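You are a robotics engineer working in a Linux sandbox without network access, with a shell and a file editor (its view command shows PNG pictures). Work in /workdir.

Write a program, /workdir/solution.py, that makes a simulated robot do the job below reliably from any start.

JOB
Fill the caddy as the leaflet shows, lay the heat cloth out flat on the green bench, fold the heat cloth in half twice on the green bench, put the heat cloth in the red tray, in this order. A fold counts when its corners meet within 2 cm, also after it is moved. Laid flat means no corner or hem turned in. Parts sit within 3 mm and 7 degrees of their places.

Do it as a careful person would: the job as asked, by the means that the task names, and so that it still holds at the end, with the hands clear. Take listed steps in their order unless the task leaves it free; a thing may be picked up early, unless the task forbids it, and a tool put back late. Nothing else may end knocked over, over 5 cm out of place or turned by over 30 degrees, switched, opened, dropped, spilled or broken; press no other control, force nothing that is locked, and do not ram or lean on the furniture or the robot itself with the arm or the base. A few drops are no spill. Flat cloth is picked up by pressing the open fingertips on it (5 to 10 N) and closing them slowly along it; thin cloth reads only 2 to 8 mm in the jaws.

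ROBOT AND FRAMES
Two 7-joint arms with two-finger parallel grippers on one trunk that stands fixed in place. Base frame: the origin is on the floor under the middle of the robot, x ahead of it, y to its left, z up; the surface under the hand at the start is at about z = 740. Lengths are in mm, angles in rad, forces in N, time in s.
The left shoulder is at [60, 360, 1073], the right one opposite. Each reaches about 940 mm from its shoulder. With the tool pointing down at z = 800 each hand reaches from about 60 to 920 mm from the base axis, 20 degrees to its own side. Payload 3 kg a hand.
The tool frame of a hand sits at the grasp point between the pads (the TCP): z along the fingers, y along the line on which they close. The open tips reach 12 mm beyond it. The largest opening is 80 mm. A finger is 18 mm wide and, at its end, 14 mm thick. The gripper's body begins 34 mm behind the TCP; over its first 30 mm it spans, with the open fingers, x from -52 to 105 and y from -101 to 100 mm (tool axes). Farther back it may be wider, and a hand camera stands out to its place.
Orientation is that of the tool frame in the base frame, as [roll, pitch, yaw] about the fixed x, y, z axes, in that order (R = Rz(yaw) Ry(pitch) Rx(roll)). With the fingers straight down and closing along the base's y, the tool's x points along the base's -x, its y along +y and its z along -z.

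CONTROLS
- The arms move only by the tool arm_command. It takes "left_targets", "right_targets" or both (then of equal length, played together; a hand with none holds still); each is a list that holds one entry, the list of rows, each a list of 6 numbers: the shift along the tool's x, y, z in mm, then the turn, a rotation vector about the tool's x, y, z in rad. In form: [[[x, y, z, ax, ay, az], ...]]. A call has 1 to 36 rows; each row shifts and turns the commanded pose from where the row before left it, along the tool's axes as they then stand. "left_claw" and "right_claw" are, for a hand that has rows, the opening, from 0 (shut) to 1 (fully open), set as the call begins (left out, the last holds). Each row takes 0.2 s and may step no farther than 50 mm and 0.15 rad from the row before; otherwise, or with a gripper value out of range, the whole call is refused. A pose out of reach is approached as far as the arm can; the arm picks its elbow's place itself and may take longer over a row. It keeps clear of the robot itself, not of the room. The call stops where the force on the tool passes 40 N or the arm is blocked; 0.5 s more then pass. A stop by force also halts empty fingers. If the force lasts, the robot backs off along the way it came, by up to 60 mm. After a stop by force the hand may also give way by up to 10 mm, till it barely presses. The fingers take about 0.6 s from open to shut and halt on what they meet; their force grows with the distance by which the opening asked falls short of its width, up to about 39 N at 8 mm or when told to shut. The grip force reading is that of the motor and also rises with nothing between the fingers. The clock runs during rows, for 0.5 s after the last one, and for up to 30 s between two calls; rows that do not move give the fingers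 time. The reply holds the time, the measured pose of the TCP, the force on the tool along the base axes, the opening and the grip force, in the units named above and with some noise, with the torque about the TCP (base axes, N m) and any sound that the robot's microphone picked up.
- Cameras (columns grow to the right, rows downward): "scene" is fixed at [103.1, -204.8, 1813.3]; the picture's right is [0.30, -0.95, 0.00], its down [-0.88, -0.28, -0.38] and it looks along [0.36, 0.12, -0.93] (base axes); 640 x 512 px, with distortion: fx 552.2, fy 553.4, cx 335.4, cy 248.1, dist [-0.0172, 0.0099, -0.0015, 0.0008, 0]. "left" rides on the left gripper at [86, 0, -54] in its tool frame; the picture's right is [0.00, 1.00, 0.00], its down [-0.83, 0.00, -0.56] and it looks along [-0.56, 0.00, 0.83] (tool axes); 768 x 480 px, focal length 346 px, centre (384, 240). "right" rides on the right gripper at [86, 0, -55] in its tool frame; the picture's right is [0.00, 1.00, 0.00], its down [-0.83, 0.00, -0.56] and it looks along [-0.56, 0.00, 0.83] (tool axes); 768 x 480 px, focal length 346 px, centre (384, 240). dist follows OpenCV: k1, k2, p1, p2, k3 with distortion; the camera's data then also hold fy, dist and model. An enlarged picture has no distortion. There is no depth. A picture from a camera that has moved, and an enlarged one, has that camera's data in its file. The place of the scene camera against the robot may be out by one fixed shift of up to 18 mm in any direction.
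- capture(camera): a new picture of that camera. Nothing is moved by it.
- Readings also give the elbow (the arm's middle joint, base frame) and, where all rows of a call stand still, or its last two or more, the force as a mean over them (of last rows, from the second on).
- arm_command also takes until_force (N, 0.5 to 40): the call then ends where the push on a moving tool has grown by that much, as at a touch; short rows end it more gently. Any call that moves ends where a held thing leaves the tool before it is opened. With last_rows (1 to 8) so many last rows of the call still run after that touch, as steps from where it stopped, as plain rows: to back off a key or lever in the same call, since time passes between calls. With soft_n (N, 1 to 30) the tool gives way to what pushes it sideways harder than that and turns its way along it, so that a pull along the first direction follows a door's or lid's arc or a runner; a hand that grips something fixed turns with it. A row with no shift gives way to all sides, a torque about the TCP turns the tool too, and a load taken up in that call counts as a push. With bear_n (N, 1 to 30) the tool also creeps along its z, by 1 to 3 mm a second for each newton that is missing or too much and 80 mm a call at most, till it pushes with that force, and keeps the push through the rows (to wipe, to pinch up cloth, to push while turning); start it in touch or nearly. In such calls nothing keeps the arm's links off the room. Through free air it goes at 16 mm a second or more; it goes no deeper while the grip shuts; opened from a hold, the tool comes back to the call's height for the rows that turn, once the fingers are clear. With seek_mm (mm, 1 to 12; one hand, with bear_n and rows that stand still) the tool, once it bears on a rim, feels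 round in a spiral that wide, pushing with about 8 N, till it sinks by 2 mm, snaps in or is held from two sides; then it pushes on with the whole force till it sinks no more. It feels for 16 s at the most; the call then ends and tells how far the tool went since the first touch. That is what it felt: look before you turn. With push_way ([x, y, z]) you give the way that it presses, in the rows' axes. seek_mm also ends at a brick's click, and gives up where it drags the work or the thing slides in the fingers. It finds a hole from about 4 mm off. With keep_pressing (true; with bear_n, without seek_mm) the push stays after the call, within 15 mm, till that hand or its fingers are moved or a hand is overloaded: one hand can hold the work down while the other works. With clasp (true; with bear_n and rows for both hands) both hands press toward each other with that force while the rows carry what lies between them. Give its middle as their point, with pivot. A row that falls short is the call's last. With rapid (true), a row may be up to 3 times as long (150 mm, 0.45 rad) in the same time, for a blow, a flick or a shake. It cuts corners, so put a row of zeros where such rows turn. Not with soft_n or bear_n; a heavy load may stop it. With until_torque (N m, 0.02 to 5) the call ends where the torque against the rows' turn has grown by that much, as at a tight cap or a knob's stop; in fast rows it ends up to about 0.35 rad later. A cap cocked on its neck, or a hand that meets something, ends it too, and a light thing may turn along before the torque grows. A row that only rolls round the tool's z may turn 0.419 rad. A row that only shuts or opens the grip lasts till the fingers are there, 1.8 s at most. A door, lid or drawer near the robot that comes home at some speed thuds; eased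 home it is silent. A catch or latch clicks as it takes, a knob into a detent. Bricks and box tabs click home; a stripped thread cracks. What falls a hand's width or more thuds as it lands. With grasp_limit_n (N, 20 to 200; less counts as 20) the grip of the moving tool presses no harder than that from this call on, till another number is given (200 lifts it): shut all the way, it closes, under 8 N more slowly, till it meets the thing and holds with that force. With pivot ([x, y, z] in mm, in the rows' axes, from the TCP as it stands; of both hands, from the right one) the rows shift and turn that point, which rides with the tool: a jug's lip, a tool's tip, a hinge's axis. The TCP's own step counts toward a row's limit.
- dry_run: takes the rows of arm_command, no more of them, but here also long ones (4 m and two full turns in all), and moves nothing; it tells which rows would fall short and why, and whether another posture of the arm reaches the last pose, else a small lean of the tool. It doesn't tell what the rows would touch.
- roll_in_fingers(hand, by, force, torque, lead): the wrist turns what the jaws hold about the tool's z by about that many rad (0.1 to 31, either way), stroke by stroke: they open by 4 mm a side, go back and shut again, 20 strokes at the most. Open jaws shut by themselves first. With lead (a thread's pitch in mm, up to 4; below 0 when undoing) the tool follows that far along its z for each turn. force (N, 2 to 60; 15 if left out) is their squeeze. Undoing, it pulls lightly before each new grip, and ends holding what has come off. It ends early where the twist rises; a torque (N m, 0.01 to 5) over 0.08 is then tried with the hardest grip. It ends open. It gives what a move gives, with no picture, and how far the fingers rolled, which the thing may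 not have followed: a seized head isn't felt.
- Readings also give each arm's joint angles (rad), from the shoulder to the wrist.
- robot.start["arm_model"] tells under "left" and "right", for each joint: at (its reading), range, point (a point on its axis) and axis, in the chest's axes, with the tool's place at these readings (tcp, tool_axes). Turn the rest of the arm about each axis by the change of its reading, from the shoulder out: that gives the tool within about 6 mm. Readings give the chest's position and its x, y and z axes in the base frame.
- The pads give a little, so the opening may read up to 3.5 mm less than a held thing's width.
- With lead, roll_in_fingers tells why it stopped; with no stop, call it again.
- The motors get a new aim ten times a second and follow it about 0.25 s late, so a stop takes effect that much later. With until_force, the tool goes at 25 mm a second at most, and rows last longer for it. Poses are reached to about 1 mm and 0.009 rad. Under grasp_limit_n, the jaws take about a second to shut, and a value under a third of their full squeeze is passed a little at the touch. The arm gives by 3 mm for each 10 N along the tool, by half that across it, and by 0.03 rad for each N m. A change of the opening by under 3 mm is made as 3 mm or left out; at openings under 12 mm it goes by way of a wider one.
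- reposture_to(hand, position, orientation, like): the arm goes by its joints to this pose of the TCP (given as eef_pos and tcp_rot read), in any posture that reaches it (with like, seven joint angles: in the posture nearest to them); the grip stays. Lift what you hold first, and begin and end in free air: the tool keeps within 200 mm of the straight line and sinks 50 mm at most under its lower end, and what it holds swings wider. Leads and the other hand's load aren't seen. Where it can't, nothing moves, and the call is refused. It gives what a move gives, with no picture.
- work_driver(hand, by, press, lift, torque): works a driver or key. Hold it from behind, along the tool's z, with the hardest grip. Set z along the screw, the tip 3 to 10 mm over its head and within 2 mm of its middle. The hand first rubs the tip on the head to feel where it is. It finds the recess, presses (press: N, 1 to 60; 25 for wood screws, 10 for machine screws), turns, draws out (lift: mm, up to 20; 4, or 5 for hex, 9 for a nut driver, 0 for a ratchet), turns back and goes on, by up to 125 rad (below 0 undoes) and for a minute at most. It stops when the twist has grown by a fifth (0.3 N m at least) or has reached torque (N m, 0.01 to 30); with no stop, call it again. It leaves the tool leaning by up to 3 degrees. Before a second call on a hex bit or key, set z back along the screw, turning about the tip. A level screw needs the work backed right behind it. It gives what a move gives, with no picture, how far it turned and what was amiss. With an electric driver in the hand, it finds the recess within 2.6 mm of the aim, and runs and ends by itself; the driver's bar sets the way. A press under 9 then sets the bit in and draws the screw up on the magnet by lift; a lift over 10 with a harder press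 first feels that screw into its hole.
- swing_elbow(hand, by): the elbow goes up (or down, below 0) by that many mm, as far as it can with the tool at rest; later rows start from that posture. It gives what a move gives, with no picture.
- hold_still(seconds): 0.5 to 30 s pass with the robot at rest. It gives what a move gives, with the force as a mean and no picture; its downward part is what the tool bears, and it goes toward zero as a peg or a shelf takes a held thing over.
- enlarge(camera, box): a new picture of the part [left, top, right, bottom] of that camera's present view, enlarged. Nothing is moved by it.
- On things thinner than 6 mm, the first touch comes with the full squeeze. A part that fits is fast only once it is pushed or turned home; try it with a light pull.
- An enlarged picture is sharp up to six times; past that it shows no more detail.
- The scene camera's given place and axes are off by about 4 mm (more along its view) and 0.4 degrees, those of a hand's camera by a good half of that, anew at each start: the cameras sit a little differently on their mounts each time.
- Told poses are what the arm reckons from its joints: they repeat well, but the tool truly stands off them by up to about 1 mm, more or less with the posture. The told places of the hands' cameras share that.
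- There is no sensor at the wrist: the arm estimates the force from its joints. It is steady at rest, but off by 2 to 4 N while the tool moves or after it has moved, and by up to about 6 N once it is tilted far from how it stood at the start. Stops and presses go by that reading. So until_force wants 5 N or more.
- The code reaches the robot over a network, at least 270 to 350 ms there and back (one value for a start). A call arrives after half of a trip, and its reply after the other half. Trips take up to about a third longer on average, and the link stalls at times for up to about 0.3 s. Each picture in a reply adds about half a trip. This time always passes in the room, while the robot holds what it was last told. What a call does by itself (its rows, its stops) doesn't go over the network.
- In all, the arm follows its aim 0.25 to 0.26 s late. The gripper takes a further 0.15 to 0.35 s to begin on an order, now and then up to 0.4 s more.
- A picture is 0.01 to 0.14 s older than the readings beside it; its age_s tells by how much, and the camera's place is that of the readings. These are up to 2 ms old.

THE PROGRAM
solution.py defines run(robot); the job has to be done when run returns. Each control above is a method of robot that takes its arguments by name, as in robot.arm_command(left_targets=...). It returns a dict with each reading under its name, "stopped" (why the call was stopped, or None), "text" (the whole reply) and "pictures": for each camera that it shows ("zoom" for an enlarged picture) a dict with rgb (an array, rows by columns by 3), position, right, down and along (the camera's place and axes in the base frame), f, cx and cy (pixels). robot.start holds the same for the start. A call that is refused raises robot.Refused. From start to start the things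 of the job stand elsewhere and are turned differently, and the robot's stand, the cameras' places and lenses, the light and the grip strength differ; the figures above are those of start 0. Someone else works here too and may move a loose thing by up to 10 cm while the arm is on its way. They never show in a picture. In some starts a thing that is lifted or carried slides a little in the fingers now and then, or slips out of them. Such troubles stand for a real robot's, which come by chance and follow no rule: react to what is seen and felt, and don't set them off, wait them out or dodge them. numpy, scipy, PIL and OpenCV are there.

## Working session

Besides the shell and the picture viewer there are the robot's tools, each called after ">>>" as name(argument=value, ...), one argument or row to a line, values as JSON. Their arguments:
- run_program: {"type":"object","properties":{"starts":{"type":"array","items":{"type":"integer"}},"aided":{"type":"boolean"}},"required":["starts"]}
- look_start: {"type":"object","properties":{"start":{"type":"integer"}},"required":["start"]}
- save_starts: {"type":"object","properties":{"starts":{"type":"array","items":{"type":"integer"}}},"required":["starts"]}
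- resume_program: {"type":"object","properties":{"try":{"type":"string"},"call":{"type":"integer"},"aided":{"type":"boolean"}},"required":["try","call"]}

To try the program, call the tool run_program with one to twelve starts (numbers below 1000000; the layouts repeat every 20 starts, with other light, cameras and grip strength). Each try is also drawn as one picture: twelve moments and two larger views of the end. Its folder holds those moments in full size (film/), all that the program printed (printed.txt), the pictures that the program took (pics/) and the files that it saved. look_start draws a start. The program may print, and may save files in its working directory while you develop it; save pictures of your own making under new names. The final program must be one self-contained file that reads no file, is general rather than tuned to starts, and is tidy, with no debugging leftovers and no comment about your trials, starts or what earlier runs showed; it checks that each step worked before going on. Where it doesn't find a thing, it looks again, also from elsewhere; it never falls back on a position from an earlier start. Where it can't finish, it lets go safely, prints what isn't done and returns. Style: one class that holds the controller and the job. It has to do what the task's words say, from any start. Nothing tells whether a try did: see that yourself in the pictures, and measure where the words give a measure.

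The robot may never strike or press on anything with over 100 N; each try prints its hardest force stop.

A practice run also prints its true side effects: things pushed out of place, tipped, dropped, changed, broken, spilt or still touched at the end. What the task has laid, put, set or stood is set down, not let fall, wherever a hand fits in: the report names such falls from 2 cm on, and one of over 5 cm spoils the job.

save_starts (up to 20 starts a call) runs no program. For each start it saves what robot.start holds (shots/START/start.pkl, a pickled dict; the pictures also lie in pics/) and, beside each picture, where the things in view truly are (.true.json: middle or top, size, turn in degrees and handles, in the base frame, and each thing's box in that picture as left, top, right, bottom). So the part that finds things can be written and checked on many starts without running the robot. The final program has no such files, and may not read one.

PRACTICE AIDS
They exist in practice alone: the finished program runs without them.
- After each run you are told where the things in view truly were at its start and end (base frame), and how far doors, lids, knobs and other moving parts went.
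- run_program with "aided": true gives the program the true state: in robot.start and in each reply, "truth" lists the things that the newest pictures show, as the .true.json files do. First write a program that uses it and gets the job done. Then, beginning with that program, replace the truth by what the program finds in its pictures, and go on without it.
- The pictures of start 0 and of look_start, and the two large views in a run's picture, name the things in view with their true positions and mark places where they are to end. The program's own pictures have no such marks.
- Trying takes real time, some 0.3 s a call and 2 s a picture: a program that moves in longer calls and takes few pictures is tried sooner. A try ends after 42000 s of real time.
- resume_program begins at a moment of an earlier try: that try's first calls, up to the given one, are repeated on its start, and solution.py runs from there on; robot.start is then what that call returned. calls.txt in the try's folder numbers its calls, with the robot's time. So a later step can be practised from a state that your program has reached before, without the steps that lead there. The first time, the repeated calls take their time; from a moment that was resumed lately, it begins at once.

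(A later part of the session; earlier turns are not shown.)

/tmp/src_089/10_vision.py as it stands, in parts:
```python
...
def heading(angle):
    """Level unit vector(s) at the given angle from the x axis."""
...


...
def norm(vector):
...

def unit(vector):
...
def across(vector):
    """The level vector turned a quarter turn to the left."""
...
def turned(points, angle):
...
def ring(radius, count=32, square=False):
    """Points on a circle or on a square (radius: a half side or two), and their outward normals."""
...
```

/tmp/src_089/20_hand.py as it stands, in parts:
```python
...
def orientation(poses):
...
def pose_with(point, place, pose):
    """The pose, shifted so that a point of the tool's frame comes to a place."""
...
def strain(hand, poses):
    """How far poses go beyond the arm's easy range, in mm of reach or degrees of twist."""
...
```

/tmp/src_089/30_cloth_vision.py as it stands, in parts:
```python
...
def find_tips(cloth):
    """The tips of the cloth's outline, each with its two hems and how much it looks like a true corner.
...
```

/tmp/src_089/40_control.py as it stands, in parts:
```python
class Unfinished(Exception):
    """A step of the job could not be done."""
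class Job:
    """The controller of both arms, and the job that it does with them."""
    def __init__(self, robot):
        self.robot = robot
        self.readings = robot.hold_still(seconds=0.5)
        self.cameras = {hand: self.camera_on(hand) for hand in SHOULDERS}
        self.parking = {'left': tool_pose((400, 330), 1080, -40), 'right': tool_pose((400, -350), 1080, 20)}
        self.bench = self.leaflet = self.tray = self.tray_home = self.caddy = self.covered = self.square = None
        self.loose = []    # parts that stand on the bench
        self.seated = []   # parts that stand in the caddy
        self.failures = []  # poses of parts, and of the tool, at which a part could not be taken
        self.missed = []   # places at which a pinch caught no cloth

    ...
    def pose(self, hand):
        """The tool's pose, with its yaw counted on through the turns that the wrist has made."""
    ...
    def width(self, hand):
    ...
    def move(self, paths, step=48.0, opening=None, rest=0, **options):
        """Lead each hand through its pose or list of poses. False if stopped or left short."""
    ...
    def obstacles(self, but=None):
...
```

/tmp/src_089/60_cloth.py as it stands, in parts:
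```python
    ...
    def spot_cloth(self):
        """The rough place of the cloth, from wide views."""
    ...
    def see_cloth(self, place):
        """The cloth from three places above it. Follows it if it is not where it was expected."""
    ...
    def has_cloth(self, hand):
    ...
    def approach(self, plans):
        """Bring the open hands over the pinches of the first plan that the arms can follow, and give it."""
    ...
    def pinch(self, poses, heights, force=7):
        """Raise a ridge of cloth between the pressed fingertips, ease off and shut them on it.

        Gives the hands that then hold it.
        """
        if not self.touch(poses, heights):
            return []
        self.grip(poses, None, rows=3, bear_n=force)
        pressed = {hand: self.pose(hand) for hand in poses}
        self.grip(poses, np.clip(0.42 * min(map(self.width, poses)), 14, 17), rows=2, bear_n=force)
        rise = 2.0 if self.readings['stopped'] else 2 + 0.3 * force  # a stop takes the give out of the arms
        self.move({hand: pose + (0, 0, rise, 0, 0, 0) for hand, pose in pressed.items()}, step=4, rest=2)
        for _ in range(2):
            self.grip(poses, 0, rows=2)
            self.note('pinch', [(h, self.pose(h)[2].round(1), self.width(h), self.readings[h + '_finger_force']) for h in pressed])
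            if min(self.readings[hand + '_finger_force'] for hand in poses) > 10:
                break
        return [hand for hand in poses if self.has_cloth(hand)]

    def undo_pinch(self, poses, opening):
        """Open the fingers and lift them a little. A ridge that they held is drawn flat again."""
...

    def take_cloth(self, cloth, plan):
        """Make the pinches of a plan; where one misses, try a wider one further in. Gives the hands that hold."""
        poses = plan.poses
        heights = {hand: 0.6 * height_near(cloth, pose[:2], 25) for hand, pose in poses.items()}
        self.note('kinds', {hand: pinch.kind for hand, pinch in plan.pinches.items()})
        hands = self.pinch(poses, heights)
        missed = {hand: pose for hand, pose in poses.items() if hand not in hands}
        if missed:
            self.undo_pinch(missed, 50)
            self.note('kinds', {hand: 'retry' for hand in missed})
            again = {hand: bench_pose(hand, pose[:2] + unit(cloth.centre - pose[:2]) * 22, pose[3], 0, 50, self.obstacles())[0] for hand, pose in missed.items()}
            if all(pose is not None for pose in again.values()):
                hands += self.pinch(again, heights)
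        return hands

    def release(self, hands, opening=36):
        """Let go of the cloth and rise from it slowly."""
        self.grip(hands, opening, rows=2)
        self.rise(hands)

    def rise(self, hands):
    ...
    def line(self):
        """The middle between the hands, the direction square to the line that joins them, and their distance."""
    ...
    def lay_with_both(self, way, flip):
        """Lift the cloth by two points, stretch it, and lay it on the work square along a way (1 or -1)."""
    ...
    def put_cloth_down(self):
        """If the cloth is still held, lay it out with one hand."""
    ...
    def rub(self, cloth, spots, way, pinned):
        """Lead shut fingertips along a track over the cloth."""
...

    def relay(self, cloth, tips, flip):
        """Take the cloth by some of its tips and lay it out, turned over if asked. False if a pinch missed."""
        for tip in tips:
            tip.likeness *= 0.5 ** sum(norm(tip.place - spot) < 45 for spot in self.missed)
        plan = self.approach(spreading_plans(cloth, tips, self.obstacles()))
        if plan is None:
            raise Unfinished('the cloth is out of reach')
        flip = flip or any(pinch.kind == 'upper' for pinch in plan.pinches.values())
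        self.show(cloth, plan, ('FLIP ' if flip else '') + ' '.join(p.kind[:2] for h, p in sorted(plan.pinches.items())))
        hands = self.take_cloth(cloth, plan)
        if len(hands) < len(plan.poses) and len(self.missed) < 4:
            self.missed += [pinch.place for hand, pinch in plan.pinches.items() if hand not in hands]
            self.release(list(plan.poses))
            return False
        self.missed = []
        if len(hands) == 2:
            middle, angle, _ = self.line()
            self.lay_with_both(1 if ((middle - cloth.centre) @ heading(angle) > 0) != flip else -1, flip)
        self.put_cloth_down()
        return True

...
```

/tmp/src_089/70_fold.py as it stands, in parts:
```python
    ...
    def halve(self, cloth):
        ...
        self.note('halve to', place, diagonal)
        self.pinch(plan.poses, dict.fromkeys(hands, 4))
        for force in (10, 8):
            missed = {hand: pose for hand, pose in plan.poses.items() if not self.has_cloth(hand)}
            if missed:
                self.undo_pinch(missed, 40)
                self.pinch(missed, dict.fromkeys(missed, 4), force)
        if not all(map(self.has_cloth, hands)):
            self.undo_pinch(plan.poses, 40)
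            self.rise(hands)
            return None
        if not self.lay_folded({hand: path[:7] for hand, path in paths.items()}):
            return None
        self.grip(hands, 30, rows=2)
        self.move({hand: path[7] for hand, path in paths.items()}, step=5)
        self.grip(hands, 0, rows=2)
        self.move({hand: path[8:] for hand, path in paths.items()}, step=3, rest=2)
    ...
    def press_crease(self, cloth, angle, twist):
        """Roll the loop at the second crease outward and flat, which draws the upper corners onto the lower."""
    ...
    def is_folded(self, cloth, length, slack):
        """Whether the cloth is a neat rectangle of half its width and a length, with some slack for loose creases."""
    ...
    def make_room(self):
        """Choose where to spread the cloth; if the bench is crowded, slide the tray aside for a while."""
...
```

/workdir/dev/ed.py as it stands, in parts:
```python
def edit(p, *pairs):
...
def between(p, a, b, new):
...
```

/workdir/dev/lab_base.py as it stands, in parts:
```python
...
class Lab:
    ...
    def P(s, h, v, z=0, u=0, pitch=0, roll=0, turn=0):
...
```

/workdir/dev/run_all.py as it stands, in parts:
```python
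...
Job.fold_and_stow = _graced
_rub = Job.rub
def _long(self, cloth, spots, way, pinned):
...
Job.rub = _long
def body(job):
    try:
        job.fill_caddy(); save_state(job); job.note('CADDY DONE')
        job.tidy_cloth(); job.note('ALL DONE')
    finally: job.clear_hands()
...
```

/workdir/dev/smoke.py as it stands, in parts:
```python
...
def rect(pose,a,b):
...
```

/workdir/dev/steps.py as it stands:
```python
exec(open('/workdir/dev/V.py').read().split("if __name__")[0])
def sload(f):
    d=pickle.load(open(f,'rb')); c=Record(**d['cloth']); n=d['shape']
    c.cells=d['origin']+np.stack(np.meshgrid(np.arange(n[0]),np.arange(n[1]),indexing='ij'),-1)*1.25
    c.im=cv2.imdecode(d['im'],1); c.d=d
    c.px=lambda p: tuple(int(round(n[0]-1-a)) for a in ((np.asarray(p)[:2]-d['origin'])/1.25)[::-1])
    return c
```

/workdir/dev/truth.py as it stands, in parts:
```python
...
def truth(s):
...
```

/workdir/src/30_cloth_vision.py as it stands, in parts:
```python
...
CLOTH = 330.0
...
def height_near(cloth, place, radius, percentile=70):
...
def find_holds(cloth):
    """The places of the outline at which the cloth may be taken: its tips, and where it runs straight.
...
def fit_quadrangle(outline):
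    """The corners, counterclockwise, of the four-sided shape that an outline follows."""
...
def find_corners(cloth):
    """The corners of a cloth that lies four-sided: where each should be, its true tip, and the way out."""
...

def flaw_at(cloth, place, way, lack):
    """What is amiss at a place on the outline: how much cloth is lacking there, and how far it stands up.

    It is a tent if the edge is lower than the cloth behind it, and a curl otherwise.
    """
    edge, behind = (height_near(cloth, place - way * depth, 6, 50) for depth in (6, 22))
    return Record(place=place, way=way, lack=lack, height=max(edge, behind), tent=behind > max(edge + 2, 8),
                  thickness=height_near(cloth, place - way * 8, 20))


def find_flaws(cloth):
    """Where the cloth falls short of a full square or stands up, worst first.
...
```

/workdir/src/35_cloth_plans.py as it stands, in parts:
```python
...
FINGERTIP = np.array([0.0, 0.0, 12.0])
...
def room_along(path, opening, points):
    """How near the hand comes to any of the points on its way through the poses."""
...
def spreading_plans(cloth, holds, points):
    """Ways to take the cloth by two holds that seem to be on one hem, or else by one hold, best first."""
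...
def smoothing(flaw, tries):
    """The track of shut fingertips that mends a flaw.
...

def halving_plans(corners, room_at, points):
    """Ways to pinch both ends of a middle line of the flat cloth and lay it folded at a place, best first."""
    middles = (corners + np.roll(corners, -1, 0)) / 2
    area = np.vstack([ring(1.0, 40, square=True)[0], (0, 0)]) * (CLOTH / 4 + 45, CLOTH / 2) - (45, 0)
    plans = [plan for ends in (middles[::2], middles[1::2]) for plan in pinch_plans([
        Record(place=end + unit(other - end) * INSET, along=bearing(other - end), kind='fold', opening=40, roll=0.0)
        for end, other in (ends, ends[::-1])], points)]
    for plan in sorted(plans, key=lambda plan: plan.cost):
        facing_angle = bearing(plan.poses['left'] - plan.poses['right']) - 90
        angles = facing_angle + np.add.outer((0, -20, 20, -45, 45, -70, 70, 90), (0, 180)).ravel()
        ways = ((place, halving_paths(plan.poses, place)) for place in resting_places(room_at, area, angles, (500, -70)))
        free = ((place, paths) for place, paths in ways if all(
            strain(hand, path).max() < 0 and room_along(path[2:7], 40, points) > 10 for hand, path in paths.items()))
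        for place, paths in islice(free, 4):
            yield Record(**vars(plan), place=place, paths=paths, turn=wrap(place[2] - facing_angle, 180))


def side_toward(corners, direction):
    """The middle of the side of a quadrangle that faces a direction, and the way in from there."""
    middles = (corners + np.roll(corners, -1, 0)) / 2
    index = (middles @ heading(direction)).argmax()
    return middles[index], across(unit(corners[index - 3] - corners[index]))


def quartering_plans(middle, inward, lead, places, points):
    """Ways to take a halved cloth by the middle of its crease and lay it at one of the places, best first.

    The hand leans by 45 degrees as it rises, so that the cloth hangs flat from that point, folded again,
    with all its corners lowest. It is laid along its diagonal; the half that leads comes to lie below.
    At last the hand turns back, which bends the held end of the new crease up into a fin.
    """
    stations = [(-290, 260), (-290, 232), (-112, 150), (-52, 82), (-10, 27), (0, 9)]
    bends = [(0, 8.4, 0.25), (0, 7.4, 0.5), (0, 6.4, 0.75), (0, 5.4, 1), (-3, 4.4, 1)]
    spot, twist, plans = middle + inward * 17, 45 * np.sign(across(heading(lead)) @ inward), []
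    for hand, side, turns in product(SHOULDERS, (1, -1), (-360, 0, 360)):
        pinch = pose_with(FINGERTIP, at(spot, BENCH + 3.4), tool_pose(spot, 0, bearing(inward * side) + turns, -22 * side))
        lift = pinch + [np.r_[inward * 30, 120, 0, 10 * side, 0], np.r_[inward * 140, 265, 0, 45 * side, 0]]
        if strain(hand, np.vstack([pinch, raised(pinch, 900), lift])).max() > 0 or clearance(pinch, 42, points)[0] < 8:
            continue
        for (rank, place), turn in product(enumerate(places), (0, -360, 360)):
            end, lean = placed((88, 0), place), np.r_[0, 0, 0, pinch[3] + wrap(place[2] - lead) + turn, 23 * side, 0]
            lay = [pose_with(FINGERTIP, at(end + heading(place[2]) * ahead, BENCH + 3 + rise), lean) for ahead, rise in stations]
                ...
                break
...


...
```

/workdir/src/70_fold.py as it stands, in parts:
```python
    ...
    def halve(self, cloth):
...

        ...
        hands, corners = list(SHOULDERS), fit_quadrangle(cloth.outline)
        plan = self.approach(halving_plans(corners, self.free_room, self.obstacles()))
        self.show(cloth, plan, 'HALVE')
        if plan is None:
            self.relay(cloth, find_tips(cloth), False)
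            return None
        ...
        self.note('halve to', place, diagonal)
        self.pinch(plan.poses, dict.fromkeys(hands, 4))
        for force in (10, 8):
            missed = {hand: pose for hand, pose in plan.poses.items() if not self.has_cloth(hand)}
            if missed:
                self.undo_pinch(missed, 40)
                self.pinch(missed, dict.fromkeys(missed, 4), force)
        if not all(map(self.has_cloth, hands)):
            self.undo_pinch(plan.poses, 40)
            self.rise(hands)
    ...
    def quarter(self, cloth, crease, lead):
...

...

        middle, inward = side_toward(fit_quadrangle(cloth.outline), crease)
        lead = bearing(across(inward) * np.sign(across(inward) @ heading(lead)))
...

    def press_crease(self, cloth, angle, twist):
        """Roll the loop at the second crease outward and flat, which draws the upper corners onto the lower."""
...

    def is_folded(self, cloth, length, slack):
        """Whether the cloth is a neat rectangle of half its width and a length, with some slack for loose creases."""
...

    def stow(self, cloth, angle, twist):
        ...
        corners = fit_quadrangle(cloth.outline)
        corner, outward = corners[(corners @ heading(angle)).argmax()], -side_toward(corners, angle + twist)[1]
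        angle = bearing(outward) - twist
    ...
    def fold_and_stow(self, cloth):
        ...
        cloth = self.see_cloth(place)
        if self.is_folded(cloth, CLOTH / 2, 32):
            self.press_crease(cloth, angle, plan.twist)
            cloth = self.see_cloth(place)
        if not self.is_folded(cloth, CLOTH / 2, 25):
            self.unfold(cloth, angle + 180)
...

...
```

```bash
cd /workdir && python - <<'E'
import sys; sys.path.insert(0,'dev'); from ed import *
edit('30_cloth_vision.py',
('''def flaw_at(''','''def find_middles(cloth):
    """The middle of each side of a cloth that lies four-sided, halfway between its tips, and the ways in."""
    tips = find_corners(cloth)[1]
    ways = unit(np.roll(tips, -1, 0) - tips)
    middles = (np.roll(tips, -1, 0) + tips) / 2
    for middle, way in zip(middles, ways):
        along, inside = (cloth.outline - middle) @ way, (cloth.outline - middle) @ across(way)
        middle += across(way) * np.median(inside[np.argsort(np.abs(along) + np.abs(inside) / 4)[:9]])
    return middles, across(ways)


def side_toward(cloth, direction):
    """The middle of the side of the cloth that faces a direction, and the way in from there."""
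    middles, ways = find_middles(cloth)
    index = (ways @ heading(direction)).argmin()
    return middles[index], ways[index]


def flaw_at('''))
between('35_cloth_plans.py','def side_toward','def quartering_plans','')
edit('35_cloth_plans.py',
('def halving_plans(corners, room_at, points):','def halving_plans(middles, room_at, points):'),
('''    middles = (corners + np.roll(corners, -1, 0)) / 2
    area = np.vstack([ring(1.0, 40''','''    area = np.vstack([ring(1.0, 40'''))
between('60_cloth.py','    def take_cloth','    def release','')
between('60_cloth.py','    def relay',None,'''    def relay(self, cloth, holds, flip=False):
        """Take the cloth by one or two of its holds and lay it out, turned over if asked.

        Gives the pinches by which it was held, or None if it was left as it lay, since one missed.
        """
        for hold in holds:
            hold.worth *= 0.6 ** sum(norm(hold.place - spot) < 45 for spot in self.avoided)
        plan = self.approach(spreading_plans(cloth, holds, self.obstacles()))
        if plan is None:
            raise Unfinished('the cloth is out of reach')
        self.show(cloth, plan, ('FLIP ' if flip else '') + ' '.join(f'{p.kind[:2]}{p.worth:.1f}' for h, p in sorted(plan.pinches.items())))
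        self.note('kinds', {hand: pinch.kind for hand, pinch in plan.pinches.items()})
        hands = self.pinch(plan.poses, {hand: 0.6 * height_near(cloth, pose[:2], 25) for hand, pose in plan.poses.items()})
        if len(hands) < len(plan.poses) and not (hands and len(self.avoided) > 3):
            self.avoided += [pinch.place for hand, pinch in plan.pinches.items() if hand not in hands]
            self.undo_pinch(plan.poses, 36)
            self.rise(plan.poses)
            return None
        if len(hands) == 2:
            middle, angle, _ = self.line()
            self.lay_with_both(1 if ((middle - cloth.centre) @ heading(angle) > 0) != flip else -1, flip)
        self.put_cloth_down()
        self.avoided = [self.pose(hand)[:2] for hand in hands if plan.pinches[hand].kind == 'hem']
        return plan.pinches

    def unfold(self, cloth, outward):
        """Open a fold that went wrong, by the top layer's corners that lie in a direction."""
        self.make_room()
        self.relay(cloth, [hold for hold in find_holds(cloth) if (hold.place - cloth.centre) @ heading(outward) > 55])

    def spread_cloth(self, rounds=30):
        """Lay the cloth out and rub it smooth till it lies flat.

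        It is held by ever better holds, and at last by two corners. What rubbing does not open then
        is turned in underneath; for that the cloth is laid the other side up.
        """
        def tries(flaw):
            return sum(norm(flaw.place - old.place) < 30 and flaw.way @ old.way > 0.5
                       and max(flaw.lack, flaw.height) > 0.7 * max(old.lack, old.height) for old in rubbed)

        place, rubbed, hung = self.spot_cloth(), [], 0
        for _ in range(rounds):
            cloth = self.see_cloth(place)
            place, flaws = cloth.centre, find_flaws(cloth)
            self.note('flaws', [(f.place.round(), round(f.lack), round(f.height), round(f.thickness), 'T' * bool(f.tent), tries(f)) for f in flaws])
            nearly = cloth.share > 0.8 and all(flaw.lack < 75 for flaw in flaws)
            flaw = min(flaws, key=tries, default=None)
            if nearly and flaw and tries(flaw) < 2 and len(rubbed) < 6 and (hung or all(each.lack < 20 for each in flaws)):
                self.rub(cloth, smoothing(flaw, tries(flaw)), flaw.way, pinned=True)
                rubbed.append(flaw)
            elif nearly and all(flaw.lack < 13 and flaw.height < 20 for flaw in flaws):
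                self.show(cloth, None, 'FLAT')
                return cloth
            else:
                flip = nearly and hung > 0 and (hung > 1 or max(flaws, key=lambda flaw: flaw.lack).height < 12)
                pinches = self.relay(cloth, find_holds(cloth), flip)
                if pinches:
                    wide = len(pinches) == 2 and norm(pinches['left'].place - pinches['right'].place) > 265
                    place, rubbed, hung = self.square[:2], [], 1 if flip else hung + (wide or nearly)
        raise Unfinished('the cloth could not be laid flat')
''')
edit('40_control.py',("self.missed = []   # places at which a pinch caught no cloth","self.avoided = []  # places at which a pinch caught no cloth, or did no good"))
edit('70_fold.py',
('halving_plans(corners, self.free_room','halving_plans(find_middles(cloth)[0], self.free_room'),
('self.relay(cloth, find_tips(cloth), False)','self.relay(cloth, find_holds(cloth))'),
('side_toward(fit_quadrangle(cloth.outline), crease)','side_toward(cloth, crease)'),
('-side_toward(corners, angle + twist)[1]','-side_toward(cloth, angle + twist)[1]'),
('''        if self.is_folded(cloth, CLOTH / 2, 32):
            self.press_crease(cloth, angle, plan.twist)
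            cloth = self.see_cloth(place)
''',''),
('''        self.pinch(plan.poses, dict.fromkeys(hands, 4))
        for force in (10, 8):
            missed = {hand: pose for hand, pose in plan.poses.items() if not self.has_cloth(hand)}
            if missed:
                self.undo_pinch(missed, 40)
                self.pinch(missed, dict.fromkeys(missed, 4), force)
        if not all(map(self.has_cloth, hands)):
''','''        if len(self.pinch(plan.poses, dict.fromkeys(hands, 4))) < 2:
'''))
between('70_fold.py','    def press_crease','    def is_folded','')
between('dev/run_all.py','_rub = Job.rub','def body','')
E
cat dev/run_all.py; cat dev/smoke.py | head -60; grep -n "missed" dev/*.py | head
```

```text
LIMIT = 1250
_see = Job.see_cloth
def _limited(self, place):
    if self.readings['t'] > LIMIT + getattr(self, 'grace', 0): raise Unfinished('dev time limit')
    return _see(self, place)
Job.see_cloth = _limited
_fs = Job.fold_and_stow
def _graced(self, cloth):
    self.grace = 400; r = _fs(self, cloth); self.grace = 0; return r
Job.fold_and_stow = _graced
def body(job):
    try:
        job.fill_caddy(); save_state(job); job.note('CADDY DONE')
        job.tidy_cloth(); job.note('ALL DONE')
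    finally: job.clear_hands()
def run(robot): guarded(Job(Spy(robot)), body)
import os,subprocess; subprocess.run(['/workdir/build.sh','run_all']); os.makedirs('/tmp/smoke',exist_ok=True); os.chdir('/tmp/smoke'); open('log.txt','w')
exec(open('/workdir/dev/steps.py').read()); exec(open('/workdir/solution.py').read())
PARKED={'left': tool_pose((400, 330), 1080, -40), 'right': tool_pose((400, -350), 1080, 20)}
class Fake:
    Refused=KeyError; start={}
    def __init__(s): s.p={h:PARKED[h].copy() for h in PARKED}; s.w={h:80 for h in PARKED}; s.t=0
    def read(s):
        r=dict(t=s.t,stopped=None,text='')
        for h,p in s.p.items():
            r.update({h+'_eef_pos':p[:3].copy(),h+'_tcp_rot':orientation(p).as_euler('xyz'),h+'_gripper_width':s.w[h],h+'_finger_force':20,h+'_wrist_force':[0,0,0],h+'_wrist_torque':[0,0,0],
                      h+'_joint angles':[0]*6+[np.radians(p[3]-bearing(wrist_offset(h,p)))*(1 if h=='left' else -1)]})
        return r
    def arm_command(s,**k):
        for h in s.p:
            rows=k.get(h+'_targets',[[]])[0]; assert len(rows)<=36
            for r in rows:
                r=np.array(r); assert norm(r[:3])<=50 and norm(r[3:])<=0.15,r
                R=orientation(s.p[h]); e=(R*Rotation.from_rotvec(r[3:])*DOWN.inv()).as_euler('ZYX',degrees=True); e[0]=s.p[h][3]+wrap(e[0]-s.p[h][3]); s.p[h]=np.r_[s.p[h][:3]+R.apply(r[:3]),e]
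            if h+'_claw' in k: s.w[h]=max(k[h+'_claw']*80,6)
            s.t+=0.2*len(rows)
        return s.read()
    def dry_run(s,**k): return dict(text='every row is in reach')
def fake_job(run):
    job=Job.__new__(Job); job.robot=Fake(); job.readings=job.robot.read(); job.parking=PARKED; job.nv=0; job.missed=[]; job.look=lambda *a: None; vars(job).update(pickle.load(open(f'/workdir/runs/{run}/state.pkl','rb'))); return job
def rect(pose,a,b):
    cells=grid(np.array(pose[:2])-260,np.array(pose[:2])+260,1.25); mask=gap(box(pose,(-a/2,-b/2),(a/2,b/2)),cells)<0
    return Record(cells=cells,mask=mask,heights=np.float32(mask*1.5),outline=outline_of(mask,cells),centre=np.array(pose[:2]),share=a*b/330**2)
Job.show=lambda s,c,p,t='': s.note(t,p and {h:q.round() for h,q in p.poses.items()})
def _cloth_w(s, **k):
    r=_ac(s, **k)
    for h in s.p:
        if s.w[h]==6: s.w[h]=4.2
    return s.read()
_ac=Fake.arm_command; Fake.arm_command=_cloth_w
if __name__=='__main__':
  for run in sys.argv[1:]:
   for shear in (0.03,-0.03):
    job=fake_job(run); t=time.time(); job.loose=[]; job.tray=job.tray.copy(); job.tray[1]=job.bench[:,1].mean()-378; job.tray_home=job.tray.copy(); job.see_tray=lambda: None; job.truth=lambda: None
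    job.square,room=work_square(job.free_room,job.obstacles())
    if room<32: job.tray[1]-=90; job.square,room=work_square(job.free_room,job.obstacles())
    c=rect(job.square,330,330); c.outline=c.outline+shear*(c.outline-c.centre)[:,::-1]*(1,0)
    h=job.halve(c); q=h and job.quarter(rect(h[0],165,330),h[0][2],h[1]); job.tray=job.tray_home
    ok=q and job.stow(rect(np.r_[q.place[:2],q.place[2]+45],165,165),q.place[2],q.twist)
    print(run[4:],job.tray.round(),'sq',job.square,room.round(),'half',h and (h[0].round(),round(h[1])),'q',q and (q.place.round(),q.twist,*[(a[0],p[3:5].round(),q.paths[a][-1][3].round()) for a,p in q.poses.items()]),ok,job.pose('right').round()[[0,1,3]],round(time.time()-t,1))
    Job.rub=_rub; job.make_room(); job.note=lambda *a: None; t=time.time()
    if q: job.press_crease(rect(np.r_[q.place[:2],q.place[2]+45],165,165),q.place[2],q.twist)
    c=rect(job.square,330,305); c.share=.93; res=[]
    job.show=lambda c,p,t='': res.append((t,p and len(p.poses),p and round(p.cost)))
    for f in find_flaws(c): job.rub(c,smoothing(f,0),f.way,True)
    _lay=Job.lay; job.lay=lambda paths: (res.append(('lay',[p[-1].round().tolist() for p in paths.values()])),_lay(job,paths))
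    job.relay(rect(job.square,330,330),find_tips(rect(job.square,330,330)),shear>0)
    c=rect(job.square+(0,0,45),165,165); job.unfold(c,job.square[2]); print('   ',res,round(time.time()-t,1))
dev/run_lab2.py:80:    V = variant(job); job.missed = []
dev/smoke.py:24:    job=Job.__new__(Job); job.robot=Fake(); job.readings=job.robot.read(); job.parking=PARKED; job.nv=0; job.missed=[]; job.look=lambda *a: None; vars(job).update(pickle.load(open(f'/workdir/runs/{run}/state.pkl','rb'))); return job
```

```bash
cd /workdir && python dev/Q2.py '08[89]*' | grep -v "FOLDED\|drawn" | head -90; grep -h "CADDY DONE" runs/089*/log.txt | tr '\n' ' '
```

```text
088_start119 7 ['right'] tw -45.0 pitch 22.0 half [[167, 162, 150, 152], [160, 167, -165, -174], [11, 0, 2, 0]]
088_start119 15 ['right'] tw -45.0 pitch 22.0 half [[163, 165, 147, 164], [164, 160, -177, -162], [12, 1, 0, 4]]
    folding [3.6]  [ 24   0 -49 -19] [-25   0  -4 -24] [64 50 60 65] [76]
    folding [2.2]  [-25   0  16   8] [23  0 -8 34] [30 13 12 26] [54]
    folding [2.2]  [-51   0  22 -14] [-9  0 -1 26] [0 0 0 1] [73]
    folding [2.2]  [-43   0  19 -19] [-18   0   1  23] [0 2 0 2] [65]
    quartered      [-47   0  19 -16] [-13   0  -1  24] [0 1 0 2] [67]
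088_start119 32 ['right'] tw 45.0 pitch -22.0 half [[162, 156, 163, 167], [168, 169, -168, -167], [12, 9, 0, 0]]
    folding [5.3]  [-5  0  7  1] [ 6  0 26 55] [56 54 49 57] [55]
    folding [5.3]  [ 0  0 16 24] [ 7  0 23 54] [21 21 15 24] [59]
    folding [5.3]  [-14   0   3 -17] [-3  0 19 37] [0 0 4 0] [40]
    folding [5.3]  [-13   0   0 -21] [-7  0 16 26] [ 0  0 10  0] [34]
    quartered      [-13   0   0 -21] [-9  0 16 27] [ 0  0 10  0] [37]
088_start121 7 ['right'] tw -45.0 pitch 22.0 half [[163, 163, 155, 161], [169, 162, -176, -165], [4, 0, 0, 1]]
    folding [3.6]  [ 13   0 -12  -7] [ 5  0  5 -6] [54 52 50 57] [25]
    folding [3.4]  [-18   0  14   6] [-6  0  4 10] [22 19 17 24] [33]
    folding [3.4]  [-12   0  16   6] [1 0 2 8] [0 0 0 2] [28]
    folding [3.4]  [-13   0   9  -2] [2 0 1 6] [0 0 0 3] [22]
    quartered      [-13   0   9  -1] [2 0 0 6] [0 0 0 3] [22]
088_start124 26 ['right'] tw -45.0 pitch 22.0 half [[164, 157, 151, 161], [166, 165, -170, -170], [6, 0, 0, 0]]
088_start126 9 ['right'] tw -45.0 pitch 22.0 half [[163, 159, 160, 167], [173, 165, -162, -163], [1, 0, 3, 6]]
    folding [3.9]  [-4  0 14 36] [ 3  0 -1 15] [54 57 56 58] [42]
    folding [3.9]  [-7  0 12 26] [ 2  0  4 29] [19 22 21 24] [43]
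    folding [3.9]  [-8  0 10  4] [ 1  0 -6  6] [0 1 5 6] [19]
    folding [3.9]  [-8  0  5 -3] [ 1  0 -6  6] [0 1 5 7] [15]
    quartered      [-7  0  6 -2] [ 0  0 -7  5] [0 1 5 7] [16]
088_start128 20 ['left'] tw 45.0 pitch 22.0 half [[159, 160, 143, 161], [167, 170, -150, -164], [16, 0, 0, 2]]
    folding [3.3]  [-16   0   3  30] [ 5  0 12 14] [58 52 71 64] [47]
    folding [3.3]  [-15   0  -8   8] [-8  0 10 39] [23 17 37 30] [53]
    folding [3.3]  [-20   0 -19 -16] [-32   0  -7  23] [0 3 3 3] [55]
    folding [3.3]  [-16   0 -18 -20] [-30   0 -10  18] [0 4 3 6] [48]
    quartered      [-15   0 -18 -20] [-30   0 -10  17] [0 4 3 6] [48]
088_start129 24 ['right'] tw -45.0 pitch 22.0 half [[158, 158, 162, 155], [169, 167, -170, -162], [19, 12, 2, 22]]
    folding [3.5]  [ 12   0 -18 -33] [-6  0 -8 -9] [56 55 51 61] [46]
    folding [3.5]  [-20   0  14  28] [ 9  0 14 20] [23 21 18 29] [50]
    folding [3.5]  [-18   0  12   5] [ 8  0  0 -4] [ 1  0  7 27] [37]
    folding [3.5]  [-20   0   4  -2] [ 8  0  0 -4] [ 1  0  8 27] [33]
    quartered      [-18   0   6  -2] [ 8  0  0 -5] [ 1  0  7 27] [33]
088_start130 47 ['right'] tw 45.0 pitch -22.0 half [[161, 158, 157, 162], [166, 167, -170, -169], [10, 4, 2, 11]]
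088_start132 10 ['right'] tw -45.0 pitch -22.0 half [[164, 160, 159, 164], [170, 167, -169, -162], [7, 0, 0, 0]]
    folding [5.0]  [-24   0   3   6] [-13   0 -15   1] [53 51 52 59] [34]
    folding [5.0]  [-20   0   6   3] [-17   0 -10   7] [20 18 18 26] [34]
    folding [5.0]  [-10   0  14  -1] [-1  0 -8  0] [0 1 2 2] [25]
    folding [5.0]  [-9  0  8 -8] [-1  0 -7  0] [0 0 2 3] [18]
    quartered      [-8  0  9 -8] [-1  0 -8 -1] [0 0 2 3] [19]
089_start135 7 ['right'] tw 45.0 pitch -22.0 half [[165, 158, 163, 165], [176, 170, -164, -155], [3, 1, 0, 2]]
    folding [4.1]  [11  0 -7 -3] [  7   0  -9 -29] [53 53 51 59] [40]
    folding [3.6]  [-12   0  10   4] [-2  0  8 36] [18 19 17 27] [42]
    folding [3.6]  [-10   0  12  -9] [ 2  0  0 16] [0 0 1 5] [26]
    folding [3.8]  [-11   0   5 -17] [ 4  0  1 16] [0 0 1 4] [27]
    quartered      [ -9   0   6 -17] [ 4  0  0 14] [0 0 1 5] [27]
089_start136 10 ['right'] tw -45.0 pitch 22.0 half [[166, 163, 161, 165], [173, 174, -160, -162], [1, 0, 0, 2]]
    folding [3.6]  [ 10   0  -6 -11] [ -2   0  -7 -23] [54 49 55 53] [30]
    folding [3.6]  [-15   0   4   8] [ 4  0 11 31] [18 15 21 20] [35]
    folding [3.6]  [-23   0  -2  -6] [ 5  0  3 18] [0 0 1 3] [23]
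    folding [3.6]  [-20   0  -5 -12] [ 7  0  3 14] [1 0 4 5] [21]
    quartered      [-18   0  -4  -9] [ 8  0  3 14] [1 0 3 5] [20]
089_start141 15 ['right'] tw -45.0 pitch 22.0 half [[168, 165, 163, 167], [171, 168, -168, -165], [1, 0, 0, 0]]
089_start142 7 ['left'] tw 45.0 pitch -22.0 half [[167, 161, 162, 168], [164, 161, -172, -171], [0, 0, 0, 1]]
    folding [3.1]  [-17   0   6   3] [ 0  0  1 15] [51 55 48 51] [25]
    folding [3.1]  [-17   0   6   5] [ 5  0  0 15] [16 20 13 17] [24]
    folding [3.1]  [-15   0  11   2] [ 8  0  4 13] [0 0 0 5] [26]
    folding [3.4]  [-13   0   8  -2] [ 9  0  4 12] [0 0 0 7] [22]
    quartered      [-15   0   7  -4] [ 8  0  4 11] [0 0 0 7] [22]
089_start143 18 ['right'] tw -45.0 pitch -22.0 half [[164, 162, 160, 161], [171, 170, -167, -164], [13, 0, 0, 12]]
    folding [3.4]  [-26   0   2  17] [-8  0 -2  6] [59 52 51 60] [45]
    folding [3.4]  [-27   0   3  13] [-11   0  -2  11] [24 17 17 25] [46]
    folding [3.4]  [-26   0   7   2] [-30   0   2   7] [ 0  0  1 13] [48]
    folding [3.6]  [-24   0   1 -10] [-31   0   2   3] [ 0  1  2 15] [41]
    quartered      [-23   0   0 -10] [-32   0   2   3] [ 0  1  2 15] [41]
089_start144 11 ['right'] tw 45.0 pitch -22.0 half [[162, 158, 165, 166], [172, 170, -166, -161], [1, 0, 4, 3]]
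    folding [3.8]  [18  0 -4  3] [ 16   0  -3 -17] [56 52 52 57] [36]
    folding [3.6]  [-23   0   5   0] [-21   0   1  22] [25 20 18 25] [49]
    folding [3.6]  [-21   0   8  -7] [-14   0   1  17] [0 0 2 0] [33]
    folding [4.1]  [-16   0   3 -17] [-13   0   2  17] [0 0 4 1] [30]
    quartered      [-17   0   2 -18] [-13   0   2  14] [0 0 4 2] [27]
[248] CADDY DONE [300] CADDY DONE [338] CADDY DONE [348] CADDY DONE [358] CADDY DONE [371] CADDY DONE [244] CADDY DONE [258] CADDY DONE [245] CADDY DONE [300] CADDY DONE [263] CADDY DONE 
```

```bash
cd /workdir && for r in 093 094 095 096; do echo == $r; grep -v "cloth \|move \|pinch" runs/${r}_*/log.txt | cut -c1-200 | head -40; done; cat dev/run_lab2.py | sed -n '78,200p'
```

```text
== 093
[515] start [[-173, -4, 1], [-169, 0, 0], [162, -4, 2], [169, 0, 3]]
[536] ['left'] 4.6
[540] lift [ 641.  -22.  784. -135.  -22.   -0.] [4.6, 80.0] [[133, -167, -42], [131, -163, -44], [136, 155, -42], [133, 162, -40]]
[547] lift [ 636.  -27.  814. -136.  -19.   -0.] [4.6, 80.0] [[117, -160, -71], [116, -156, -73], [118, 151, -71], [114, 158, -70]]
[552] lift [ 627.  -36.  845. -136.  -15.    0.] [4.6, 80.0] [[94, -151, -102], [93, -147, -104], [93, 141, -102], [89, 147, -102]]
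[556] lift [ 619.  -43.  874. -136.  -12.   -0.] [4.6, 80.0] [[77, -128, -131], [76, -123, -133], [71, 123, -131], [66, 128, -130]]
[562] lift [ 606.  -57.  914. -136.    0.    0.] [4.6, 80.0] [[39, -91, -171], [39, -87, -173], [30, 83, -170], [24, 85, -170]]
[567] lift [ 591.  -71.  955. -136.   11.   -0.] [4.6, 80.0] [[21, -50, -214], [23, -42, -214], [26, 23, -214], [17, 25, -214]]
[572] lift [ 577.  -85. 1020. -136.   23.    0.] [4.6, 80.0] [[1, -23, -228], [-3, -21, -227], [5, 1, -221], [-7, -7, -227]]
[578] lift [ 576.  -84. 1084. -136.   23.    0.] [4.6, 80.0] [[1, -24, -228], [-3, -22, -227], [5, 0, -222], [-7, -7, -228]]
[588] turned [ 576.  -84. 1083.  -46.   23.    0.] [3.8, 80.0] [[6, -24, -227], [-4, -22, -226], [5, 0, -221], [-7, -6, -227]]
[588] Traceback (most recent call last):
  File "solution.py", line 2167, in guarded
    try: f(job)
         ~^^^^^
  File "solution.py", line 2235, in <lambda>
    guarded(restore(robot, '043'), lambda job: exp(job, Lab(job)))
                                               ~~~^^^^^^^^^^^^^^^
  File "solution.py", line 2258, in exp
    aim(job, 'right', at(M[:2] + inward * 200, 900), job.pose('left')[:3] - (0, 0, 120), 150)
    ~~~^^^^^^^^^^^^^^^^^^^^^^^^^^^^^^^^^^^^^^^^^^^^^^^^^^^^^^^^^^^^^^^^^^^^^^^^^^^^^^^^^^^^^^
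  File "solution.py", line 2243, in aim
    if go: job.move({hand: pose}, rest=2, step=30)
           ~~~~~~~~^^^^^^^^^^^^^^^^^^^^^^^^^^^^^^^
  File "solution.py", line 2107, in g
    r = f(self, *a, **k); t = show(self, r, a)
  File "solution.py", line 1193, in move
    self.readings = self.robot.arm_command(**command)
                    ~~~~~~~~~~~~~~~~~~~~~~^^^^^^^^^^^
  File "solution.py", line 2131, in g
    r = f(**k)
           ~~~~~~~~~~~~^^
Refused: row 2 steps farther than a row can; nothing moved

[588] end
== 094
[515] start [[-173, -4, 1], [-169, 0, 0], [162, -4, 2], [169, 0, 3]]
[515] VARIANT inset=9
[540] right [646.44 -17.05 754.53  44.22  22.     0.  ] ['right'] 5.0
[546] fold crease [ 12   0 -12  -7] spine [  3   0  -3 -15] z [46 46 46 54] 27 [80.0, 5.0]
[550] fold crease [ 13   0 -13  -7] spine [  1   0  -3 -18] z [13 13 13 22] 29 [80.0, 5.0]
[553] fold crease [ 16   0 -17  -2] spine [-6  0  3 -7] z [1 0 1 3] 34 [80.0, 5.0]
[556] fold crease [16  0 -6 10] spine [-8  0  2 -7] z [0 0 5 3] 25 [80.0, 5.2]
[565] laid crease [15  0 -7  9] spine [-8  0  1 -8] z [0 0 5 4] 24 [80.0, 17.8]
[565] end
== 095
[515] start [[-173, -4, 1], [-169, 0, 0], [162, -4, 2], [169, 0, 3]]
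[515] VARIANT inset=4
[515] Traceback (most recent call last):
  File "solution.py", line 2167, in guarded
    try: f(job)
         ~^^^^^
  File "solution.py", line 2235, in <lambda>
    guarded(restore(robot, '043'), lambda job: exp(job, Lab(job)))
                                               ~~~^^^^^^^^^^^^^^^
  File "solution.py", line 2256, in exp
    hand, = plan.poses; path = plan.paths[hand]
            ^^^^^^^^^^
AttributeError: 'NoneType' object has no attribute 'poses'

[515] end
== 096
[515] start [[-173, -4, 1], [-169, 0, 0], [162, -4, 2], [169, 0, 3]]
[515] VARIANT inset=17,yaw=0
[534] right [640.71 -22.63 754.53  44.22  22.     0.  ] ['right'] 4.2
[543] fold crease [  7   0 -10  -6] spine [ -6   0 -12 -25] z [18 20 19 25] 26 [80.0, 4.2]
[548] fold crease [10  0  0 11] spine [-4  0 -2 -7] z [0 0 6 4] 14 [80.0, 4.2]
[558] laid crease [10  0  0 11] spine [-4  0 -1 -6] z [0 0 6 4] 13 [80.0, 18.1]
[564] view 1
[577] pressed 2.8 crease [10  0  0 11] spine [-4  0 -1 -6] z [0 0 6 4] 13 [80.0, 0.0]
[583] pressed 2.8 crease [10  0  0 12] spine [-4  0 -1 -6] z [0 0 6 4] 14 [80.0, 0.0]
[590] pressed 1.3 crease [10  0  0 12] spine [-4  0 -1 -6] z [0 0 6 4] 14 [80.0, 0.0]
[596] pressed 3.8 crease [10  0  0 12] spine [-4  0 -1 -6] z [0 0 6 4] 14 [80.0, 0.0]
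[601] view 2
[618] regrip 0.0
[628] fold crease [10  0  0 12] spine [-4  0 -2 -7] z [0 0 6 4] 14 [80.0, 0.0]
[634] fold crease [10  0  0 12] spine [-4  0 -2 -7] z [0 0 6 4] 14 [80.0, 0.0]
[643] laid crease [10  0  0 12] spine [-5  0 -2 -5] z [0 0 6 5] 14 [80.0, 18.1]
[648] view 3
[652] end
    if bend: job.move({hand: path[8:]}, step=4, rest=3); job.release([hand], 18); stack(job, 'laid', angle, twist, order)
def exp(job, L):
    V = variant(job); job.missed = []
    inward = -L.v; middle = L.mid + L.v * 159.3; lead = bearing(-L.u); order = [0, 3, 2, 1]
    plan = job.approach(quartering_plans(middle - inward * (17 - V.inset), inward, lead, [np.array([490, -50, 133.9])], job.obstacles()))
    hand, = plan.poses; path = plan.paths[hand]; tw = plan.twist
    job.note(hand, plan.poses[hand], job.pinch(plan.poses, {hand: 10}, 7), job.width(hand))
    fold2(job, path, hand, tw, order)
    n, s = heading(133.9 + tw), heading(133.9 - tw); c = C4(job)[3, :2]; M = c + n * 165
    loop_view(job, M, s)
    for back in (130, 95, 60, 25):
        pose = pose_with(FINGERTIP, at(M + s * back - n * 6, BENCH + 4.5), tool_pose((0, 0), 0, bearing(s) + V.yaw))
        if back == 130: job.reach('right', raised(pose, 830), 900, 0)
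        job.move({'right': pose + (0, 0, 30, 0, 0, 0)}, step=15); job.move({'right': pose}, step=4, rest=2); f = job.force('right')[2]
        job.move({'right': pose + (0, 0, 30, 0, 0, 0)}, step=15); stack(job, f'pressed {f}', 133.9, tw, order)
    loop_view(job, M, s)
    job.reach('right', raised(path[-1], 830), 900, 36); job.move({'right': path[-1] + (0, 0, 2, 0, 0, 0)}, step=8); job.grip(['right'], 0, rows=5); job.note('regrip', job.width('right'))
    job.move({'right': path[-1] + (0, 0, 120, 0, 0, 0)}, step=15)
    fold2(job, np.vstack([path[2], path[2], path[2:]]), hand, tw, order)
    loop_view(job, C4(job)[3, :2] + n * 165, s)
```

```bash
cd /workdir && python - <<'E'
import sys; sys.path.insert(0,'dev'); from ed import *
edit('35_cloth_plans.py',("kind='fold', opening=40","kind='fold', opening=45"))
edit('60_cloth.py',("14, 17), rows=2","14, 20), rows=2"))
edit('70_fold.py',("self.undo_pinch(plan.poses, 40)","self.undo_pinch(plan.poses, 45)"))
edit('dev/smoke.py',("job.missed=[]","job.avoided=[]"),("find_tips(","find_holds("),("    if q: job.press_crease(rect(np.r_[q.place[:2],q.place[2]+45],165,165),q.place[2],q.twist)\n",""),("Job.rub=_rub; ",""))
edit('dev/run_all.py',("LIMIT = 1250","LIMIT = 800"),("self.grace = 400","self.grace = 500"))
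E
cat dev/run_all.py - > dev/run_relays.py <<'E'
_ap = Job.approach
def _keep_plan(self, plans):
    self.last_plan = p = _ap(self, plans); return p
Job.approach = _keep_plan
VARS = [dict(yaw=20), dict(yaw=-20), dict(pitch=15), dict(pitch=-20), dict(lean=25), dict(lean=-25), dict(twist=30), dict(veer=25), dict(veer=-25)]
_rel = Job.release
def _relays(self, hands, opening=36):
    plan = self.last_plan
    if opening == 18 and hasattr(plan, 'twist') and not getattr(self, 'relaid', 0):
        self.relaid = 1; hand, = hands; P = plan.paths[hand]; sg = np.sign(plan.twist); side = np.sign(P[2, 4]); n = int(os.getcwd().split('start')[-1])
        self.note('RELAY natural', self.truth())
        tips = P[:, :3] + orientation(P).apply(FINGERTIP); u = heading(plan.place[2])
        for V in [VARS[(n * 5 + k) % len(VARS)] for k in range(5)] + [{}]:
            Q = P.copy()
            for i in range(2, len(P)):
                share = 1 if i < 8 else max(1 - (i - 7) / 4, 0); pose = P[i].copy(); tip = tips[i].copy()
                pose[3] += sg * (V.get('yaw', 0) + V.get('veer', 0)) * share + sg * V.get('twist', 0) * (1 - share); pose[4] += side * V.get('pitch', 0) * share
                pose[5] += V.get('lean', 0) * share * np.sign(across(heading(P[2, 3])) @ u)
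                if i < 8: tip[:2] = tips[7, :2] + turned(tip[:2] - tips[7, :2], sg * V.get('veer', 0))
                Q[i] = pose_with(FINGERTIP, tip, pose)
            if strain(hand, Q[2:]).max() > 0 or room_along(Q[3:], 30, self.obstacles()) < 8: self.note('RELAY skip', V); continue
            self.move({hand: [P[7] + (0, 0, 10, 0, 0, 0), P[7] + np.r_[-u * 60, 130, 0, 0, 0], P[7] + np.r_[-u * 160, 255, 0, 0, 0]]}, step=15)
            for first, last, step, rest in ((2, 4, 25, 4), (4, 6, 35, 0), (6, 8, 18, 0), (8, None, 4, 3)):
                self.move({hand: Q[first:last]}, step=step, rest=rest)
                if last in (8, None): self.note('RELAY', V, 'bent' if last is None else 'laid', self.width(hand), self.truth())
            if not self.has_cloth(hand): break
    _rel(self, hands, opening)
Job.release = _relays
E
python dev/smoke.py 089_start136 089_start142 && ./build.sh run_relays
```

```text
2160 solution.py
start136 [ 542. -376.    0.] sq [ 540. -120.    5.] 36.0 half (array([ 490., -110.,  183.]), 93) q (array([630., -90., -75.]), np.float64(-45.0), ('r', array([183.,  22.]), np.float64(-30.0))) True [ 470. -448.   90.] 4.8
    [('rub', 2, 0), ('FLIP co1.0 co1.0', 2, 0), ('lay', [[635.0, 79.0, 760.0, -90.0, 24.0, 0.0], [635.0, -224.0, 757.0, 90.0, 0.0, 0.0]]), ('co1.0', 1, 0), ('lay', [[644.0, 64.0, 757.0, 45.0, 0.0, 0.0]])] 5.3
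start136 [ 542. -376.    0.] sq [ 540. -120.    5.] 36.0 half (array([490., -70., 186.]), 276) q (array([630., -90., -60.]), np.float64(45.0), ('r', array([  7., -22.]), np.float64(75.0))) True [ 470. -448.    1.] 5.0
    [('rub', 2, 0), ('co1.0 co1.0', 2, 0), ('lay', [[363.0, 84.0, 757.0, -90.0, 0.0, 0.0], [363.0, -224.0, 757.0, 90.0, 0.0, 0.0]]), ('co1.0', 1, 0), ('lay', [[644.0, 64.0, 757.0, 45.0, 0.0, 0.0]])] 5.5
start142 [ 590. -333.    0.] sq [580.   0.   0.] 40.0 half (array([530.,  10., 178.]), 88) q (array([670., -30., -75.]), np.float64(-45.0), ('r', array([178.,  22.]), np.float64(-30.0))) True [ 518. -405.   90.] 3.4
    [('rub', 2, 0), ('rub', 2, 4), ('FLIP co1.0 co1.0', 2, 0), ('lay', [[705.0, 154.0, 757.0, -90.0, 0.0, 0.0], [705.0, -154.0, 757.0, 90.0, 0.0, 0.0]]), ('co1.0', 1, 0), ('lay', [[714.0, 134.0, 757.0, 45.0, 0.0, 0.0]])] 5.1
start142 [ 590. -333.    0.] sq [580.   0.   0.] 40.0 half (array([530.,  10., 182.]), 272) q (array([590.,  10., -75.]), np.float64(45.0), ('l', array([  2., -22.]), np.float64(60.0))) True [ 518. -405.    0.] 3.6
    [('rub', 2, 0), ('rub', 2, 4), ('co1.0 co1.0', 2, 0), ('lay', [[433.0, 154.0, 757.0, -90.0, 0.0, 0.0], [433.0, -154.0, 757.0, 90.0, 0.0, 0.0]]), ('co1.0', 1, 0), ('lay', [[714.0, 134.0, 757.0, 45.0, 0.0, 0.0]])] 5.3
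2188 solution.py
```

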